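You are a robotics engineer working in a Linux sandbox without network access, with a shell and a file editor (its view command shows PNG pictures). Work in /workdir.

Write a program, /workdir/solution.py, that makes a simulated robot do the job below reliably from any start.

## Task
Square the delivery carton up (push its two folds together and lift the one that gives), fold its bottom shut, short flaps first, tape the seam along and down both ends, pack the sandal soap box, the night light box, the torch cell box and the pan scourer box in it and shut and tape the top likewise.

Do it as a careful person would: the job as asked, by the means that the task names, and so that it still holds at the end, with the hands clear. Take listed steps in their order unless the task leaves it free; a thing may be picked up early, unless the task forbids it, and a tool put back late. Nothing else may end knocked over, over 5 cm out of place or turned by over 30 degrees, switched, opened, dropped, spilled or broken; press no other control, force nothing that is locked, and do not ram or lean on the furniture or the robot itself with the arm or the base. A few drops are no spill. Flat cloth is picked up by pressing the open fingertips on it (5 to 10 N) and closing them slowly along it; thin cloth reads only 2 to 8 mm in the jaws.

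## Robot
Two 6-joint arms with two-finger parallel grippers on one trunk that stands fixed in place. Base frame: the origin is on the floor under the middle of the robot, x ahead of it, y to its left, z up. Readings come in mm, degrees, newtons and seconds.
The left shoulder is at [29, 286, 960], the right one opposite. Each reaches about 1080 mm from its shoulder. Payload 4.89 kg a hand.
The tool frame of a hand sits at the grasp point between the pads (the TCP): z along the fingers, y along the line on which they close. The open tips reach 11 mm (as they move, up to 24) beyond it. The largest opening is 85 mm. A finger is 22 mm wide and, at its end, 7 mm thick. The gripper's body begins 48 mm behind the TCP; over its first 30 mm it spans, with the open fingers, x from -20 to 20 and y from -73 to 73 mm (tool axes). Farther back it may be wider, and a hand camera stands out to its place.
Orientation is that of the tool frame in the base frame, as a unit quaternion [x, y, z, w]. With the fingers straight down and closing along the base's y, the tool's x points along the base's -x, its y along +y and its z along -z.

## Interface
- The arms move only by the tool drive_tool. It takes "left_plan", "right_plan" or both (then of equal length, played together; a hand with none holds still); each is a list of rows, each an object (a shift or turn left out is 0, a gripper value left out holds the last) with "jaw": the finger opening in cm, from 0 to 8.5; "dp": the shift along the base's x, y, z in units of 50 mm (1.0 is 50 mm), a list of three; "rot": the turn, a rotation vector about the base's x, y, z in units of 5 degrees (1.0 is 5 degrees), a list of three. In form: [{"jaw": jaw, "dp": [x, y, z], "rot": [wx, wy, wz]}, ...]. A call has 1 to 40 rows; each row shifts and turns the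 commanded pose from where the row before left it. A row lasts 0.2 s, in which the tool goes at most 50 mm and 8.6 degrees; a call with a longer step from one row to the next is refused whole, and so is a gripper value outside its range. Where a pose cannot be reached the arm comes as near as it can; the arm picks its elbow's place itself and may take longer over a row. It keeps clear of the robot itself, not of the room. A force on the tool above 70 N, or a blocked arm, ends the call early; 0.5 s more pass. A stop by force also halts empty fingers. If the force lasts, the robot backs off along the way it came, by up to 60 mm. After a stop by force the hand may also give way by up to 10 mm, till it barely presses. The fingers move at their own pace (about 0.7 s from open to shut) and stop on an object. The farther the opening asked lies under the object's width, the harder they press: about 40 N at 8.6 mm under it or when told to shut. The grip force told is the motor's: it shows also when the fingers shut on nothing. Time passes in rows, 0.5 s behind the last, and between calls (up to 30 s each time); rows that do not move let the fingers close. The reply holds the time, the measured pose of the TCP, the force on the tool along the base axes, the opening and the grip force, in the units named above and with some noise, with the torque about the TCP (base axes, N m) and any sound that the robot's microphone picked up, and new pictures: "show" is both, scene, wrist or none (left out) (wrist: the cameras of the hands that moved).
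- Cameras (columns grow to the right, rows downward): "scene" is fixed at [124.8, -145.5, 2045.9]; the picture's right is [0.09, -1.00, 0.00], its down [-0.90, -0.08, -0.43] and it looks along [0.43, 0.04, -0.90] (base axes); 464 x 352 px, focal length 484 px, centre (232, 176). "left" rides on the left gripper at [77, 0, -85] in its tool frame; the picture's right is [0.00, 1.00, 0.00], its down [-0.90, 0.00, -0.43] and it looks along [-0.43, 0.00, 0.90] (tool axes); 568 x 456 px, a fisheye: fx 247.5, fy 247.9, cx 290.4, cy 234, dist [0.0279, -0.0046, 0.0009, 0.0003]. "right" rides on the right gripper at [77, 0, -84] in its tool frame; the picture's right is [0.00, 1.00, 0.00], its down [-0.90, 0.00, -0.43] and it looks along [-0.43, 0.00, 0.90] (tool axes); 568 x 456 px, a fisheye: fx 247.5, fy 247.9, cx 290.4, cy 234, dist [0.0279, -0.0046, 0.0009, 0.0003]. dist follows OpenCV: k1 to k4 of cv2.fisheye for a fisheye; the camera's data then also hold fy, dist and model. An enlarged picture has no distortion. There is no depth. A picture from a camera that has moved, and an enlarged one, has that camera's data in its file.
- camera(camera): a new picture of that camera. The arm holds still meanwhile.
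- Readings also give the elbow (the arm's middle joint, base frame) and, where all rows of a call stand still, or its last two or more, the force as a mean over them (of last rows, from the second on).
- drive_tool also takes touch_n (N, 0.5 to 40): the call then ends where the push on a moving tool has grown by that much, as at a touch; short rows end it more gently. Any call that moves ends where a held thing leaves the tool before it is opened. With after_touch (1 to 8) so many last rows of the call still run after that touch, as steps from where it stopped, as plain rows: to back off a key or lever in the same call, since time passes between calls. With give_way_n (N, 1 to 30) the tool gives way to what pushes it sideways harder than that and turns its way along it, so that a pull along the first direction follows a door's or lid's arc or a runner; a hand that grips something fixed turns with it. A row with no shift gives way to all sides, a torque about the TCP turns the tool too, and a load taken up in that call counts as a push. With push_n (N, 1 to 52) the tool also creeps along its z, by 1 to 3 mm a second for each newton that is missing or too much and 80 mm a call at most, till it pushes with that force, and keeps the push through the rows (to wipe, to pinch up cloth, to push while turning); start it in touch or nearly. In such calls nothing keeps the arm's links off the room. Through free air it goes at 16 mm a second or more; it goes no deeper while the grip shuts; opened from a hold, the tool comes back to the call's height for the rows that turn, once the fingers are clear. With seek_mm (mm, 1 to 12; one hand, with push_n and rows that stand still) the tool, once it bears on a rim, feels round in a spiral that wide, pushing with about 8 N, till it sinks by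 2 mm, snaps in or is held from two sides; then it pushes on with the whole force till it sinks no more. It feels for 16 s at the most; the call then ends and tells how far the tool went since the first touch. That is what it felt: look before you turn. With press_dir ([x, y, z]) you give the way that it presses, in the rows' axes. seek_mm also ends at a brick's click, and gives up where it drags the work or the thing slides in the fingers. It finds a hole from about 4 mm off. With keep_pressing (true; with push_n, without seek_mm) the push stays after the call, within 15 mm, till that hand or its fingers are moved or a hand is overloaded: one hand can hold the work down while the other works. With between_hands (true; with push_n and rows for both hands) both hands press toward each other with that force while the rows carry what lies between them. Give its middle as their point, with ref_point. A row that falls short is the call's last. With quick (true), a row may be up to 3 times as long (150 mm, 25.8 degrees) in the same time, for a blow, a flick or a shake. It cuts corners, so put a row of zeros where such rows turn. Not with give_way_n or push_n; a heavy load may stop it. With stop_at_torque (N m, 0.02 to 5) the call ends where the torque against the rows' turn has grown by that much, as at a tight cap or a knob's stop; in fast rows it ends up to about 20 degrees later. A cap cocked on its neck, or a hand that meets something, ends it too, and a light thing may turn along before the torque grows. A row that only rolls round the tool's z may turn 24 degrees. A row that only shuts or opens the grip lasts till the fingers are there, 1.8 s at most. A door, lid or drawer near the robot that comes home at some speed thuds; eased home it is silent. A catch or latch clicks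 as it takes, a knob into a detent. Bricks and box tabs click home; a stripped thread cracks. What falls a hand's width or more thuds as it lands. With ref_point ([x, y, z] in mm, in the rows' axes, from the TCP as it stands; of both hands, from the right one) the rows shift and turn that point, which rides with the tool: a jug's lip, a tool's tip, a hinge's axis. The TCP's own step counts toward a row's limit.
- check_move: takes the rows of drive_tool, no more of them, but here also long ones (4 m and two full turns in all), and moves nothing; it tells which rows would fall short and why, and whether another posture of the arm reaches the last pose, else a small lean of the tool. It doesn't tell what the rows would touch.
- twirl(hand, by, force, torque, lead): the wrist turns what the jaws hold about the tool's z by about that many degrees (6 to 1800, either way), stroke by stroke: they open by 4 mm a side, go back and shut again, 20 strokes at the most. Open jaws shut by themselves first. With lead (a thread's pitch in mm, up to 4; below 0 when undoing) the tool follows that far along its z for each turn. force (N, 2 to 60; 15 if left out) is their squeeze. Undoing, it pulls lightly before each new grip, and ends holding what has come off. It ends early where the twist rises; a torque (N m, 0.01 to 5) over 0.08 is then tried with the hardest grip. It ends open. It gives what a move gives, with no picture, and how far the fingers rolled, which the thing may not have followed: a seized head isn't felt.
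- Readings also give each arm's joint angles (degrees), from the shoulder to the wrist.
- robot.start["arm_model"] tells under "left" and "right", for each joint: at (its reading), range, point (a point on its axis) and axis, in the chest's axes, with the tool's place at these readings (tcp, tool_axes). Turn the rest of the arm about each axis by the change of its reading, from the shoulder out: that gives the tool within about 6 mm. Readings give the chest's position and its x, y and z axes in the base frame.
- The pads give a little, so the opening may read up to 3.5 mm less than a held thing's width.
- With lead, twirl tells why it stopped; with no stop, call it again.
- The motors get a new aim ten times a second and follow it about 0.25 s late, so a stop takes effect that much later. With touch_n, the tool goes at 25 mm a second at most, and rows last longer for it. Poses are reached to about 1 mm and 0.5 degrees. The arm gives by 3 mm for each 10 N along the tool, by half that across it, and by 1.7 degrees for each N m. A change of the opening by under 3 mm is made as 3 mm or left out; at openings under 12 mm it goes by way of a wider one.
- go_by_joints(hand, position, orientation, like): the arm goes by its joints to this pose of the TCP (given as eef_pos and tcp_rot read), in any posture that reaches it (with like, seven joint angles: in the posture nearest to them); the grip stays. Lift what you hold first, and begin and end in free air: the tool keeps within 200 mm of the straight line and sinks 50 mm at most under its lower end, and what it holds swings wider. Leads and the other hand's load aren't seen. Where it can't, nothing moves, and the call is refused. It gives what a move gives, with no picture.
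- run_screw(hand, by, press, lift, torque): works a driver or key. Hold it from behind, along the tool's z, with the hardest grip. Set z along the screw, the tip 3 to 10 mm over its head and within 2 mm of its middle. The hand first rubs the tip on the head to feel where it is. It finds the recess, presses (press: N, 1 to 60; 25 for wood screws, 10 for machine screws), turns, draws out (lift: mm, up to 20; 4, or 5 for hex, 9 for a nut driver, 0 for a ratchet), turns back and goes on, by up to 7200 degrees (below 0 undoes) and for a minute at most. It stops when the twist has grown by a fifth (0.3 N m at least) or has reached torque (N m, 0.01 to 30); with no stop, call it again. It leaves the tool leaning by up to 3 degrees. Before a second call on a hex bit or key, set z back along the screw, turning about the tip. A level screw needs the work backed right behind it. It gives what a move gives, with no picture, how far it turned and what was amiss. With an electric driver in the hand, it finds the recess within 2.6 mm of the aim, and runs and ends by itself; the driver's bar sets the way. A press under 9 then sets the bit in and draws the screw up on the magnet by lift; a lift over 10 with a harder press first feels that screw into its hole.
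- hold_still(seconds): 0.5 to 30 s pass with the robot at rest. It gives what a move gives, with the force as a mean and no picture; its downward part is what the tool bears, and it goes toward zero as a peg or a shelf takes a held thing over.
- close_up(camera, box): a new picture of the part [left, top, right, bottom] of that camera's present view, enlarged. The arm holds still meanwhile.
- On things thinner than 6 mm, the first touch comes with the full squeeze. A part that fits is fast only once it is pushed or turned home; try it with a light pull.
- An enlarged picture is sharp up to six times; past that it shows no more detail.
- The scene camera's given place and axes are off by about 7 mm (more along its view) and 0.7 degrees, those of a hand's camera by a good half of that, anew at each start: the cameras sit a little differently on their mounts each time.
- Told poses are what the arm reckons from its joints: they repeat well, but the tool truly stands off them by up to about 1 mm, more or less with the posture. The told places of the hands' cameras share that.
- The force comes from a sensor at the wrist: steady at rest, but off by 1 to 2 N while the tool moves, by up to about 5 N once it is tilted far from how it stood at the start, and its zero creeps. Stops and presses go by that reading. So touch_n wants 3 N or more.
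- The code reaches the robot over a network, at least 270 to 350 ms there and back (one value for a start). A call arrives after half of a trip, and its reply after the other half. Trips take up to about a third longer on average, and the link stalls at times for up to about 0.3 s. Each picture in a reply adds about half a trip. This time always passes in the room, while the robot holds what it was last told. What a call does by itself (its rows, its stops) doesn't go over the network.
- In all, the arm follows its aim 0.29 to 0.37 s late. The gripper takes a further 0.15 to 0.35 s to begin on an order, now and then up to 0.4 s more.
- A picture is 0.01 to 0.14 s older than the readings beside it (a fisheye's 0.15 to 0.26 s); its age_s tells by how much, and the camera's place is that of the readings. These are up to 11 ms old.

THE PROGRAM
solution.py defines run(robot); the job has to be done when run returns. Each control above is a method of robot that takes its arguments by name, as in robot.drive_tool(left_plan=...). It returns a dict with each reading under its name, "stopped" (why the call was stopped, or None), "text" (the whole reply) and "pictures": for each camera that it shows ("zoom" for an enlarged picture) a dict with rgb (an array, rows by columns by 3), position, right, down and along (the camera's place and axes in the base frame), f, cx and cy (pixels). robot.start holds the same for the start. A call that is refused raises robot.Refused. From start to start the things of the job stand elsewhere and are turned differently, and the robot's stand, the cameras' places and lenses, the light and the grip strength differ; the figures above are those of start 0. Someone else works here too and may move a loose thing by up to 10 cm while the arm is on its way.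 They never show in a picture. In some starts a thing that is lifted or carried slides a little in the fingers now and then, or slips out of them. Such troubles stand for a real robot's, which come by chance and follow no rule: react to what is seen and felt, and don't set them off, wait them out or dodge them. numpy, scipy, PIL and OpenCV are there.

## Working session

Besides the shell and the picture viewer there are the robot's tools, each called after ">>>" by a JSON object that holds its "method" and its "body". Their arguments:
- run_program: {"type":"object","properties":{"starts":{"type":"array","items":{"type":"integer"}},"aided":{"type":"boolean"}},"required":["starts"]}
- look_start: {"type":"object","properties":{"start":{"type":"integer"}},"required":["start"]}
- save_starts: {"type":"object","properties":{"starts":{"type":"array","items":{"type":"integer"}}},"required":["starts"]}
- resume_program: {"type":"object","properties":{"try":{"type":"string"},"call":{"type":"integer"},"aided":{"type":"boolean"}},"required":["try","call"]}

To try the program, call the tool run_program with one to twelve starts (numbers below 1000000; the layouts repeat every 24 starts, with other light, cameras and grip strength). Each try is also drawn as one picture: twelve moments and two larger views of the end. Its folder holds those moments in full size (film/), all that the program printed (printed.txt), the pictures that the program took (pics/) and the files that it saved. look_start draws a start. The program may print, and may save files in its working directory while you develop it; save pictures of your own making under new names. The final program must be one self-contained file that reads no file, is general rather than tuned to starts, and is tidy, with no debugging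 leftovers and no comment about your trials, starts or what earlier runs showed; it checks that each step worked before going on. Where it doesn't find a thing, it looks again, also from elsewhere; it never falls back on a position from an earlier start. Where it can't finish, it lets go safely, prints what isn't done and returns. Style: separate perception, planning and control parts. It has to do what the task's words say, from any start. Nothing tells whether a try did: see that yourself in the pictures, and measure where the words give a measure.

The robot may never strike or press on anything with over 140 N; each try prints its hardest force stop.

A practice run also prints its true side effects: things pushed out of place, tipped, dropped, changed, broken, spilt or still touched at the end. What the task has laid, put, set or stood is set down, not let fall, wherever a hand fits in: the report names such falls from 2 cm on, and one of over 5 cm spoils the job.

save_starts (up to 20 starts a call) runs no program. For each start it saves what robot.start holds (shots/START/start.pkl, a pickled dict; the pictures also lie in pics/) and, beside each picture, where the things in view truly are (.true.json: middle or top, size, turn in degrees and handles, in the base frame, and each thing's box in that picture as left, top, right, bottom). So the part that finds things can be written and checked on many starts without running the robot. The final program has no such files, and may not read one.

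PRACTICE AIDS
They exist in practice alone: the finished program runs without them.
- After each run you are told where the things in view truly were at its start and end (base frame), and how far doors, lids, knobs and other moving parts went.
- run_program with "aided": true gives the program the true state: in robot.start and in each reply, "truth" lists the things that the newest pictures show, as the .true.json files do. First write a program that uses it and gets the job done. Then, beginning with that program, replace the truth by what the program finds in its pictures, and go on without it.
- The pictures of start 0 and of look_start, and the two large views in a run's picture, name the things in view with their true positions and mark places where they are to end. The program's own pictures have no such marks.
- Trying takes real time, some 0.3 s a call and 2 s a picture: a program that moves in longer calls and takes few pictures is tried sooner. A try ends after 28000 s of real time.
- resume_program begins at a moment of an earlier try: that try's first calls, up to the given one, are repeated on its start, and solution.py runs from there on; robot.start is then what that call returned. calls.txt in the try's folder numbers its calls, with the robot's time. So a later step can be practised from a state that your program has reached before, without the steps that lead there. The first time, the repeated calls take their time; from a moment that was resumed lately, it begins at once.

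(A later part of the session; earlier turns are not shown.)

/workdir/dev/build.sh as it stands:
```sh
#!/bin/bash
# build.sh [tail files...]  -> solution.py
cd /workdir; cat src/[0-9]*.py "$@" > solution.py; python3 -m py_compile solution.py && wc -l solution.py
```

```bash
cd /workdir && cat src/60_control.py src/30_shapes.py; cat dev/tail.py; cat dev/mk.sh
```

```text
# ======================================================================================
# Control: the arms' moves
# ======================================================================================
class Slipped(Failed):
    """A held thing has left the fingers."""


def rows_between(a, b, step):
    """How many rows of at most `step` mm, and a turn to match, lead from one pose to another."""
    move, rotvec = difference(a, b)
    return max(np.linalg.norm(move) / step, np.linalg.norm(rotvec) / np.clip(step / 4, 3, 8.2))


class Arms:
    """Drives both tools along lists of poses and keeps the latest readings."""

    def __init__(self, robot):
        self.robot, self.reply = robot, robot.start
        self.aim = {hand: self.measured(hand) for hand in HANDS}
        self.jaw = {hand: 85.0 for hand in HANDS}
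        self.carrying = set()
        self.sounds = ""

    def measured(self, hand):
        pose = shift(self.reply[f"{hand}_eef_pos"])
        pose[:3, :3] = Rotation.from_quat(self.reply[f"{hand}_tcp_rot"]).as_matrix()
        return pose

    def force(self, hand):
        return np.array(self.reply[f"{hand}_ft_force"], float)

    def width(self, hand):
        return self.reply[f"{hand}_width"]

    def grips(self, hand):
        return self.reply[f"{hand}_finger_force"] > 5

    def picture(self, camera):
        return self.robot.camera(camera=camera)["pictures"][camera]

    def wait(self, seconds):
        self.reply = self.robot.hold_still(seconds=seconds)

    def set_jaws(self, **jaws):
        self.jaw.update(jaws)
        self.move({hand: self.aim[hand][None] for hand in jaws}, settle=2)

    def nudge(self, step=10, touch=None, **shifts):
        return self.move({hand: moved(self.aim[hand][None], by) for hand, by in shifts.items()}, step, touch, settle=2)

    def move(self, paths, step=25, touch=None, settle=0):
        """Take the hands through their poses, in step with each other. Returns whether a touch ended it."""
        rows, goal_of_row = {hand: [] for hand in paths}, []
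        for k in range(max(map(len, paths.values()))):
            goals = {hand: path[min(k, len(path) - 1)] for hand, path in paths.items()}
            count = max(1, math.ceil(max(rows_between(self.aim[hand], goals[hand], step) for hand in paths)))
            for hand, goal in goals.items():
                move, rotvec = difference(self.aim[hand], goal)
                rows[hand] += [self._row(hand, move / count, rotvec / count)] * count
            self.aim.update(goals)
            goal_of_row += [k] * count
        for hand in paths:
            rows[hand] += [self._row(hand, 0 * Z, 0 * Z)] * settle
        goal_of_row += goal_of_row[-1:] * settle
        for first in range(0, len(goal_of_row), 40):
            stop = self._drive({hand: plan[first:first + 40] for hand, plan in rows.items()}, touch)
            if stop and "held thing left" in stop:
                row, hand = re.search(r"row (\d+) \((\w+) hand", stop).groups()
                if hand in self.carrying:
                    raise Slipped(f"what the {hand} hand held has slipped out")
                k = goal_of_row[min(first + int(row), len(goal_of_row)) - 1]
                return self.move({hand: path[min(k, len(path) - 1):] for hand, path in paths.items()}, step, touch, settle)
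            if stop and touch and "changed by" in stop:
                return True
            if stop:
                raise Failed(stop)
        for hand in paths:
            if rows_between(self.aim[hand], self.measured(hand), 30) > 1:
                self.forget_aims()
                raise Failed(f"the {hand} hand did not get where it was sent")
        return False

    def glide(self, paths, step):
        """Follow a dense way through free air in as few rows as its speed allows."""
        kept, last = [], 0
        for k in range(1, len(paths["left"])):
            if k - 1 > last and max(rows_between(path[last], path[k], step) for path in paths.values()) > 1:
                last = k - 1
                kept.append(last)
        self.move({hand: path[kept + [-1]] for hand, path in paths.items()}, step, settle=2)

    def forget_aims(self, hands=HANDS):
        """Go on from where the tools are, as the robot does after a stop."""
        self.aim.update({hand: self.measured(hand) for hand in hands})

    def press_down(self, hand, force, unloaded):
        """Lower a hand until it presses with about `force`; `unloaded` is the reading in free air. Returns how far it went."""
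        top = self.aim[hand][2, 3]
        for _ in range(8):
            missing = force - (self.force(hand) - unloaded)[2]
            if missing < 3:
                return top - self.aim[hand][2, 3]
            self.nudge(3, **{hand: -Z * min(missing / 3, 5)})
        raise Failed(f"the {hand} hand finds nothing firm to press on")

    def _row(self, hand, move, rotvec):
        return {"jaw": float(self.jaw[hand]) / 10, "dp": (move / 50).tolist(), "rot": (rotvec / 5).tolist()}

    def _drive(self, rows, touch):
        options = {"touch_n": touch} if touch else {}
        self.reply = self.robot.drive_tool(**{f"{hand}_plan": plan for hand, plan in rows.items()}, **options)
        self.sounds += " ".join(re.findall(r"heard:.*", self.reply["text"]))
        stop = self.reply["stopped"] or " ".join(re.findall(r".*out of reach.*", self.reply["text"]))
        if stop:
            self.forget_aims()
        return stop


class Roller:
    """Rolls the gun along legs of its track, pressed on with a steady force.

    The arm is a spring, much softer across the gun than along it, so the roller is sent that much too deep.
    What the force readings show to be amiss is kept as an offset for the legs that follow.
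    """
    GIVE_ALONG, GIVE_ACROSS, SAG = 0.45, 1.5, 5.0

    def __init__(self, arms, frame, grip, unloaded):
        """`unloaded` holds the force readings in free air at the first and at the last lean."""
        self.arms, self.frame, self.grip, self.unloaded = arms, frame, grip, unloaded
        self.offset = np.zeros(3)

    def _drive(self, leg, step):
        """Returns the force at the leg's end, and by how much the arm gives there for each newton."""
        along = leaning(leg.leans - 10, X)
        across = np.cross(-Y, along)
        give = sum(softness * axis * dot(axis, leg.normals)[:, None]
                   for softness, axis in ((self.GIVE_ALONG, along), (self.GIVE_ACROSS, across)))
        sag = self.SAG * across * (sind(leg.leans) - sind(START_LEAN))
        poses = gun_poses(leg._replace(points=leg.points + self.offset - leg.forces * give + sag), self.grip)
        self.arms.move(dict(right=self.frame @ poses), step, settle=3)
        share = (leg.leans[-1, 0] - START_LEAN) / (END_LEAN - START_LEAN)
        load = self.arms.force("right") - (1 - share) * self.unloaded[0] - share * self.unloaded[1]
        return load @ self.frame[:3, :3] @ leg.normals[-1], give[-1] @ leg.normals[-1]

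    def roll(self, leg, step=6, correct=True):
        """Roll one leg and, at its end, set the force right. Returns the force with which it arrived."""
        felt, give = self._drive(leg, step)
        on_arrival = felt
        for _ in range(6 * correct):
            excess = felt - leg.forces[-1, 0]
            if abs(excess) < 0.15 * leg.forces[-1, 0]:
                break
            self.offset += leg.normals[-1] * np.clip(0.8 * excess * give, -5, 5)
            if np.linalg.norm(self.offset) > 22 or self.arms.width("right") > 27:
                raise Failed("the roller does not meet the carton where it should")
            felt, give = self._drive(Leg(*(part[-1:] for part in leg)), 3)
        return on_arrival


# ======================================================================================
# The things' shapes: lists of convex solids, in frames that lie on the table
# ======================================================================================
# The carton's frame has x along the seam. Its walls' mid-planes are at +-HALF_LENGTH, +-HALF_WIDTH.
HALF_LENGTH, HALF_WIDTH, HALF_WALL, FLAP, CARD = 112.0, 76.5, 51.0, 75.0, 3.4
RIM_ON_FLAPS = 2 * HALF_WALL + FLAP
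RIM_ON_BOTTOM = 2 * HALF_WALL + CARD / 2
LYING, ON_FLAPS, ON_BOTTOM = 78.0, RIM_ON_FLAPS - HALF_WALL, RIM_ON_BOTTOM - HALF_WALL  # heights of the walls' middle
SHORT_DROP = 4.0  # the short flaps hinge this much nearer to the walls' middle than the long ones
FLAT = 2.0  # the short walls' angle as delivered
FLAT_MIDDLE = 75.0  # the flat carton's frame is under its lower long wall; its middle lies here

Goods = namedtuple("Goods", "name size hue")
SOAP = Goods("sandal soap box", (85, 52, 32), (0.27, 0.55))
NIGHT_LIGHT = Goods("night light box", (118, 42, 36), (0.44, -0.46))
TORCH_CELLS = Goods("torch cell box", (104, 52, 28), (-0.11, -0.10))
SCOURER = Goods("pan scourer box", (95, 50, 38), (-0.67, 0.31))
GOODS = (TORCH_CELLS, NIGHT_LIGHT, SOAP, SCOURER)
TRAY_FLOOR = 4.0

# The gun's frame lies under its handle, with x toward the nose and z up as it lies on its side.
GUN_HEIGHT = 29.0
GUN_ROLLER = np.array([234.0, -35.0, 27.5])
ROLLER_RADIUS = 12.0


def cuboid(xs, ys, zs):
    return grid(xs, ys, zs)


def disc(x, y, radius, zs):
    rim = heading(np.arange(0, 360, 18)) * radius + [x, y, 0]
    return np.vstack([rim + z * Z for z in zs])


def panel(start, end, across):
    """A piece of card between two points, reaching `across` (a vector) to both sides."""
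    face = unit(np.cross(np.subtract(end, start), across)) * CARD / 2
    return np.array([np.add(p, a * across + b * face) for p in (start, end) for a in (-1, 1) for b in (-1, 1)])


def tube_shape(angle):
    """The carton with all flaps straight, lying on a long wall, its short walls at `angle`."""
    opened = min(1.0, sind(angle) * 2)
    half, lift = 110 + 2 * opened, Z * 2 * (1 - opened)
    rise = (150 + 3 * opened) * (X * cosd(angle) + Z * sind(angle)) + 2 * lift
    a, b = Z * CARD / 2 - half * X, Z * CARD / 2 + half * X
    solids = []
    for start, end, drop in ((a, b, 0), (a + rise, b + rise, 0),
                             (a + lift, a + rise, SHORT_DROP), (b, b + rise - lift, SHORT_DROP)):
        inset = unit(end - start) * (3.5 + 1.8 * opened)
        solids += [panel(start, end, HALF_WALL * Y), panel(start + inset, end - inset, (HALF_WALL + FLAP - drop) * Y)]
    return solids


def standing_shape(rim, short_a, short_b, long_a, long_b):
    """The carton upright, its four upper flaps folded inward by these angles."""
    u, v, foot = HALF_LENGTH + CARD / 2, HALF_WIDTH + CARD / 2, rim - 2 * HALF_WALL
    flap_u, flap_v = HALF_LENGTH - 5.3, HALF_WIDTH - 5.3
    solids = [cuboid((-u, u), (-v, v), (foot, rim)), cuboid((-flap_u, flap_u), (-v, v), (0, foot + 1)),
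              cuboid((-u, u), (-flap_v, flap_v), (SHORT_DROP, foot + 5))]
    for inward, angle in ((X, short_a), (-X, short_b), (Y, long_a), (-Y, long_b)):
        is_short = inward[0] != 0
        hinge = -inward * [HALF_LENGTH, HALF_WIDTH, 0] + Z * (rim - SHORT_DROP * is_short)
        across = np.cross(Z, inward) * (flap_v if is_short else flap_u)
        solids.append(panel(hinge, hinge + FLAP * (Z * cosd(angle) + inward * sind(angle)), across))
    return solids


def lying_shape(open_side):
    """The carton on a long wall with one end shut, the open end toward y * open_side."""
    pose = shift(Z * (HALF_WIDTH + CARD / 2)) @ turn(-90 * open_side * X) @ shift(-Z * (RIM_ON_BOTTOM - HALF_WALL))
    return [apply(pose, solid) for solid in standing_shape(RIM_ON_BOTTOM, 0, 0, 0, 0)]


def goods_shape(goods, floor):
    length, width, height = goods.size
    return [cuboid((-length / 2, length / 2), (-width / 2, width / 2), (floor, floor + height))]


def leaflet_face(across, up):
    """Points on the leaflet's leaning face: `across` in mm, `up` as a share of its height."""
    return np.array([(x, -96 + 151 * t, 265 * t) for x in across for t in up])


# The table, and in its frame the wall behind it with the shelf.
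TABLE_HALF = np.array([350.0, 600.0])
WALL_AND_SHELF = [cuboid((360, 650), (-1500, 1500), (-700, 1500)), cuboid((130, 650), (-750, 750), (640, 1500))]
TRAY = [cuboid((-80, 80), (-160, 160), (0, 14))]
LEAFLET = [np.vstack([cuboid((-210, 210), (-96, 96), (0,)), leaflet_face((-210, 210), (1,)),
                      cuboid((-210, 210), (96,), (265,))])]
GUN_RED = [solid + GUN_HEIGHT * Z for solid in (cuboid((-56, 69.5), (-8.8, 8.8), (-13, 13)), disc(130.4, 25.8, 36.8, (23.4, 25.4)))]
GUN_ROLL = [disc(130.4, 25.8, 52, (4, 54))]
GUN_BULK = [cuboid((-58, 80), (-12, 12), (0, 46)), cuboid((76, 184), (-30, 79), (0, 58)), cuboid((180, 247), (-48, 20), (0, 55))]


# ---------------- DEV TAIL ----------------
import json, time, traceback, pickle
np.set_printoptions(precision=1, suppress=True, linewidth=220)
RESUME = None
STOP_AFTER = None
_print = print
_log = None
def log(*a):
    global _log
    if _log is None: _log = open('log.txt', 'w')
    _log.write(' '.join(str(x) for x in a) + '\n'); _log.flush()
def print(*a):
    log('PRINT', *a); _print(*[str(x)[:160] for x in a])
class Proxy:
    def __init__(s, r):
        s.r, s.start, s.Refused, s.n, s.t, s.truth = r, r.start, r.Refused, (RESUME or {}).get('call', 0), 0, {}
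    def __getattr__(s, name):
        def call(**kw):
            st = [f.name for f in traceback.extract_stack()[:-1]]
            where = [f for f in traceback.extract_stack()[:-1] if f.name not in ('move', '_drive', 'nudge', 'glide', 'picture', 'look', '<listcomp>', 'set_jaws', 'wait', 'roll', 'press_down')][-1]
            try: rep = getattr(s.r, name)(**kw)
            except s.Refused as e:
                log('  REFUSED', name, e); raise
            s.n += 1
            for t in rep.get('truth') or []: s.truth[t['name']] = t
            if name in ('camera', 'close_up'):
                log(f'  {s.n} cam {kw["camera"]}'); return rep
            s.t = rep['time_s']
            hands = [h for h in HANDS if f'{h}_plan' in kw] or HANDS
            n = len(kw.get('left_plan') or kw.get('right_plan') or [])
            heard = re.findall(r'heard:.*', rep['text'])
            log(f'  {s.n} t{s.t:.0f} {where.name}:{where.lineno} r{n}', *[f"{h[0].upper()}{np.array(rep[h + '_eef_pos'])} F{np.array(rep[h + '_ft_force'])} w{rep[h + '_width']:.0f}/{rep[h + '_finger_force']:.0f}" for h in hands], *heard, (rep['stopped'] or '')[:70], *re.findall(r'out of reach.*', rep['text']))
            if heard or rep['stopped']: open('texts.txt', 'a').write(f'--- {s.n} {[k for k in rep if not k.startswith(HANDS)]}\n{rep["text"]}\n')
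            return rep
        return call
TN = {'carton': 'delivery carton', 'tape gun': 'red tape gun', 'tray': 'picking tray', 'leaflet': 'carton leaflet'}
def _truth(name):
    t = ROBOT.truth.get(TN.get(name, name))
    if t is None: return ''
    return 'TRUE %s' % np.array([*(t['handles'][0] if name == 'tape gun' else t.get('centre', t.get('top'))), t['yaw']])
def _wrap(cls, name, after):
    old = getattr(cls, name)
    def new(self, *a, **k):
        r = old(self, *a, **k); after(self, r, *a); return r
    setattr(cls, name, new)
_wrap(Scene, '_locate', lambda s, r, th, v: log(f'    locate {th.name} {r[0].values} share {r[0].share:.2f} moved {r[1]:.1f} spread {r[0].spread}', _truth(th.name)))
_wrap(Scene, 'confirm', lambda s, r, th, v: log(f'    confirm {r} {th.place} {th.form}'))
_wrap(Scene, 'discover', lambda s, r, th, *a: log(f'    discover {th.name} {r} {th.place}', _truth(th.name)))
_wrap(Scene, 'correct_height', lambda s, r, *a: log(f'    height {s.height:.1f}', *[f'\n      {t.name} {t.place} {_truth(t.name)}' for t in s.things()]))
_wrap(Worker, 'find_place', lambda s, r, th, *a: log(f'    place for {th.name} {r}'))
_wrap(Roller, '_drive', lambda s, r, leg, *a: log(f'      roller at {leg[0][-1]} lean {leg[2][-1, 0]:.0f} want {leg[3][-1, 0]} felt {r[0]:.1f} offset {s.offset}'))
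_gih = gun_in_hand
def gun_in_hand(views, tool, grip, *a):
    g = _gih(views, tool, grip, *a)
    log('    gun in hand', None if g is None else difference(grip, g))
    t = ROBOT.truth.get('red tape gun')
    if t and g is not None: log('      handle seen', (tool @ np.linalg.inv(g) @ [0, 0, GUN_HEIGHT, 1])[:3], 'true', t['handles'][0])
    return g
def _kind(c):
    sh = c.parts[0][1]
    return 'tube' if sh is tube_shape else 'standing' if callable(sh) else 'flat' if len(sh) == 8 else 'lying'
def _state(job):
    sc = job.scene; L = lambda v: None if v is None else np.asarray(v).tolist()
    return dict(call=ROBOT.n, height=sc.height, table=L(sc.table.place), kind=_kind(sc.carton),
                things=[[L(t.place), L(t.form), L(t.play)] for t in (sc.carton, sc.gun, sc.tray, sc.leaflet, *sc.boxes)],
                cams={k: [L(c.mount), L(c.table_hue)] for k, c in job.cameras.items()}, jaw=job.arms.jaw, aim={h: L(a) for h, a in job.arms.aim.items()},
                reserved={k: L(v) for k, v in job.reserved.items()}, home=L(job.gun_home),
                attrs={k: v for k, v in vars(job).items() if isinstance(v, (int, float, str, bool))})
def _table(t):
    if len(t) == 3: return np.array(t)
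    P, half = map(np.array, t)
    if half[0] > half[1]: P, half = P @ turn(-90 * Z), half[::-1]
    return place_of(P @ shift((min(half[0], 700 - half[0]) - 350) * X))
def _restore(job, S):
    sc = job.scene; sc.height = S['height']; sc.table.place = _table(S['table']); vars(job).update(S['attrs'])
    sc.carton.parts = [('card', {'tube': tube_shape, 'standing': functools.partial(standing_shape, job.rim), 'flat': tube_shape(FLAT), 'lying': lying_shape(1)}[S['kind']])]
    for t, (p, f, pl) in zip((sc.carton, sc.gun, sc.tray, sc.leaflet, *sc.boxes), S['things']):
        t.place, t.form, t.play = None if p is None else np.array(p), np.array(f), np.array(pl)
    for k, (m, h) in S['cams'].items(): job.cameras[k].mount, job.cameras[k].table_hue = np.array(m), np.array(h)
    job.gun_home = None if S.get('home') is None else np.array(S['home'])
    job.arms.jaw.update(S['jaw']); job.reserved = {k: np.array(v) for k, v in S['reserved'].items()}
class Done(Exception): pass
_steps = Job.steps
def _dev_steps(job):
    states, out = {}, []
    if RESUME: _restore(job, RESUME)
    def wrapped(k, name, step):
        def go():
            states.setdefault(k, _state(job)); json.dump(states, open('state.json', 'w'))
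            if STOP_AFTER is not None and k > STOP_AFTER: raise Done
            log(f'== {k} {name} (call {ROBOT.n}, t {ROBOT.t:.0f})')
            step()
        return go
    return [(n, wrapped(k, n, s)) for k, (n, s) in enumerate(_steps(job))][RESUME['step'] if RESUME else 0:]
Job.steps = _dev_steps
_run = run
def run(robot):
    global ROBOT
    ROBOT = Proxy(robot)
    try: _run(ROBOT)
    except Done: log('STOPPED')
    except Exception: log(traceback.format_exc()); _print('CRASH', traceback.format_exc()[-300:])
#!/bin/bash
# mk.sh [-r TRY STEP] [-s STOP_AFTER] [extra tails]
cd /workdir; : > tmp/cfg.py
while [ $# -gt 0 ]; do case $1 in
 -r) python3 - "$2" "$3" >> tmp/cfg.py <<'PY'
import json,sys
S=json.load(open(f'/workdir/runs/{sys.argv[1]}/state.json'))[sys.argv[2]]; S['step']=int(sys.argv[2]); print('RESUME =',repr(S)); sys.stderr.write(f"resume call {S['call']}\n")
PY
 shift 3;;
 -s) echo "STOP_AFTER = $2" >> tmp/cfg.py; shift 2;;
 *) cat $1 >> tmp/cfg.py; shift;;
esac; done
dev/build.sh dev/tail.py tmp/cfg.py
```

```bash
cd /workdir && cat dev/dry.py dev/dryall.sh; cat dev/redo.py | head -60; cat dev/ed.py
```

```text
exec(open('/workdir/dev/lib.py').read())
class Mock:
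    class Refused(Exception): pass
    def __init__(s,st):
        s.start=st; s.t=0; s.n=0; s.w={h:85. for h in HANDS}; s.job=None; s.worst={}
        s.c={h:Arms(s).measured(h) for h in HANDS}
    def reply(s,stop=None):
        d={'stopped':stop,'text':'','time_s':s.t,'pictures':{}}
        for h in HANDS:
            d[h+'_eef_pos']=s.c[h][:3,3]; d[h+'_tcp_rot']=Rotation.from_matrix(s.c[h][:3,:3]).as_quat(); d[h+'_ft_force']=[0,0,0]; d[h+'_width']=max(s.w[h],22 if h=='right' and s.w[h]==0 else 0); d[h+'_finger_force']=20
        # clamp force
        gap=np.linalg.norm(s.c['left'][:3,3]-s.c['right'][:3,3])
        if s.w['left']==70 and gap<260: u=unit(s.c['right'][:3,3]-s.c['left'][:3,3]); d['right_ft_force']=17*u; d['left_ft_force']=-17*u
        return d
    def note(s,k,v):
        if v<s.worst.get(k,(1e9,))[0]: s.worst[k]=(round(float(v)),s.step)
    def drive_tool(s,left_plan=None,right_plan=None,touch_n=None,**kw):
        pl={h:v for h,v in(('left',left_plan),('right',right_plan)) if v}; s.n+=1; P={h:[] for h in HANDS}; stop=None
        assert len(set(map(len,pl.values())))==1 and max(map(len,pl.values()))<=40
        for i in range(len(next(iter(pl.values())))):
            for h,v in pl.items():
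                r=v[i]; assert np.linalg.norm(r['dp'])<=1.001 and np.linalg.norm(r['rot'])<=1.72,r
                p=s.c[h][:3,3]+np.array(r['dp'])*50; s.c[h]=turn(np.array(r['rot'])*5)@s.c[h]; s.c[h][:3,3]=p; s.w[h]=r['jaw']*10
            for h in HANDS: P[h].append(s.c[h])
            s.t+=.2
            if touch_n and s.step.startswith('find') and min(s.c[h][2,3] for h in HANDS)<758.5: stop='changed by'; break
        s.t+=.9
        B={h:arm_body(h,np.array(P[h]),s.w[h]) for h in HANDS}
        s.note('room',min(b.room.min() for b in B.values()))
        s.note('links',arms_gap(B['left'],B['right'],99).min())
        sc=s.job.scene
        if sc.table.place is not None:
            for th in (sc.leaflet,sc.tray,sc.table):
                O=Obstacles([apply(sc.pose(th),x) for x in th.solids()])
                if not s.step.startswith('pack') or th is not sc.tray: s.note(th.name,min(O.gap(b.centres,b.radii).min() for b in B.values()))
        return s.reply(stop)
    def hold_still(s,seconds): s.t+=seconds; return s.reply()
def dry(i,verbose=False):
    table,places=pickle.load(open(f'/workdir/tmp/layout{i}.pkl','rb'))
    m=Mock(pickle.load(open(f'/workdir/shots/{i}/start.pkl','rb'))); job=m.job=Job(m); sc=job.scene; m.pics=0
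    def survey(v):
        sc.height=740; sc.table.place=_table(table)
        for x,p in zip([sc.carton,sc.gun,sc.tray,sc.leaflet]+sc.boxes,places): x.place=np.array(p,float)
        return []
    def look(c): m.pics+=len(c); return list(c)
    sc.survey=survey; sc.correct_height=lambda *a:None; sc.follow=lambda *a:0; sc.confirm=lambda *a:True; job.look=look
    job.arms.press_down=lambda h,f,u: job.arms.nudge(3,**{h:-2*Z})+0
    log=[]; choose=job.choose
    def ch(thing,options):
        plan,mg=job.space(thing).best(options,sc.pose(thing),job.arms.aim)
        if mg<5 and f'{m.step[:9]}:{list(plan.phases)[2 if len(plan.phases)>2 else 1]}={mg:.0f}' not in log: log.append(f'{m.step[:9]}:{list(plan.phases)[2 if len(plan.phases)>2 else 1]}={mg:.0f}')
        return choose(thing,options)
    job.choose=ch; t0=time.time(); pl=[]
    carry=job.carry
    def cr(turns,*a):
        carry(turns,*a); pl.append(m.step[:4]+('~' if turns==0 else '')+str(sc.carton.place.round().astype(int).tolist()).replace(' ',''))
    job.carry=cr
    for name,step in job.steps():
        m.step=name; t1=time.time(); before=None if sc.carton.place is None else (sc.carton.place.copy(),sc.gun.place.copy())
        try: step()
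        except Failed as e:
            print(i,'FAILED',name,e,pl,log,flush=True)
            if verbose: raise
            return job
        if before and abs(before[0]-sc.carton.place).max()>1 and name.startswith('make'): pl.append(name[:4]+str(sc.carton.place.round().astype(int).tolist()).replace(' ',''))
        if before and abs(before[1]-sc.gun.place).max()>1 and name.startswith('make'): pl.append('GUN'+str((sc.gun.place-before[1]).round().astype(int).tolist()).replace(' ',''))
        if verbose: print(name,'%.0f %.0fs'%(m.t,time.time()-t1),flush=True)
    print(i,f'ok t{m.t:.0f} calls{m.n} pics{m.pics} cpu{time.time()-t0:.0f}',*pl,{k:(v[0],v[1][:9]) for k,v in m.worst.items() if v[0]<5},*log,flush=True)
    return job
gun_in_hand=lambda v,t,g:g
untaped=lambda *a:[]
_d=Roller._drive
Roller._drive=lambda s,leg,step:(leg[3][-1,0],_d(s,leg,step)[1])
if __name__=='__main__':
    dry(int(sys.argv[1]),len(sys.argv)==2)
#!/bin/bash
cd /workdir; export OMP_NUM_THREADS=1
L="${@:-$(seq 0 23)}"; echo $L | tr ' ' '\n' | xargs -P2 -I{} python3 dev/dry.py {} -q 2>&1 | sort -n
# redo.py RUN STEP [LAST]: offline planning from a saved state
import sys; _a=sys.argv; __name__='x'
exec(open('/workdir/dev/dry.py').read())
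import json
_t=open('/workdir/dev/tail.py').read(); exec(_t[_t.index('def _table('):_t.index('class Done')])
def mockjob(run,step):
    S=json.load(open(f'/workdir/runs/{run}/state.json'))[str(step)]
    m=Mock(pickle.load(open('/workdir/shots/1/start.pkl','rb'))); job=m.job=Job(m); _restore(job,S); sc=job.scene; m.step='x'
    if 'aim' in S:
        for h in HANDS: m.c[h]=np.array(S['aim'][h]); job.arms.aim[h]=np.array(S['aim'][h]); m.w[h]=S['jaw'][h]
    sc.follow=lambda *a:0; sc.confirm=lambda *a:True; job.look=list; job.arms.press_down=lambda h,f,u: job.arms.nudge(3,**{h:-6*Z})
    return job,m
def sub(f, a, b, n=1):
    import glob
    p=glob.glob(f'/workdir/src/{f}*')[0] if f[0].isdigit() else f; s=open(p).read()
    assert s.count(a)>=1 and (n==0 or s.count(a)==n), (f, s.count(a), a[:70])
    open(p,'w').write(s.replace(a,b))
def between(f, a, b, new):
    import glob
    p=glob.glob(f'/workdir/src/{f}*')[0] if f[0].isdigit() else f; s=open(p).read()
    assert s.count(a)==1,(f,s.count(a),a[:70]); i=s.index(a); j=len(s) if b is None else s.index(b,i+1)
    open(p,'w').write(s[:i]+new+s[j:])
```

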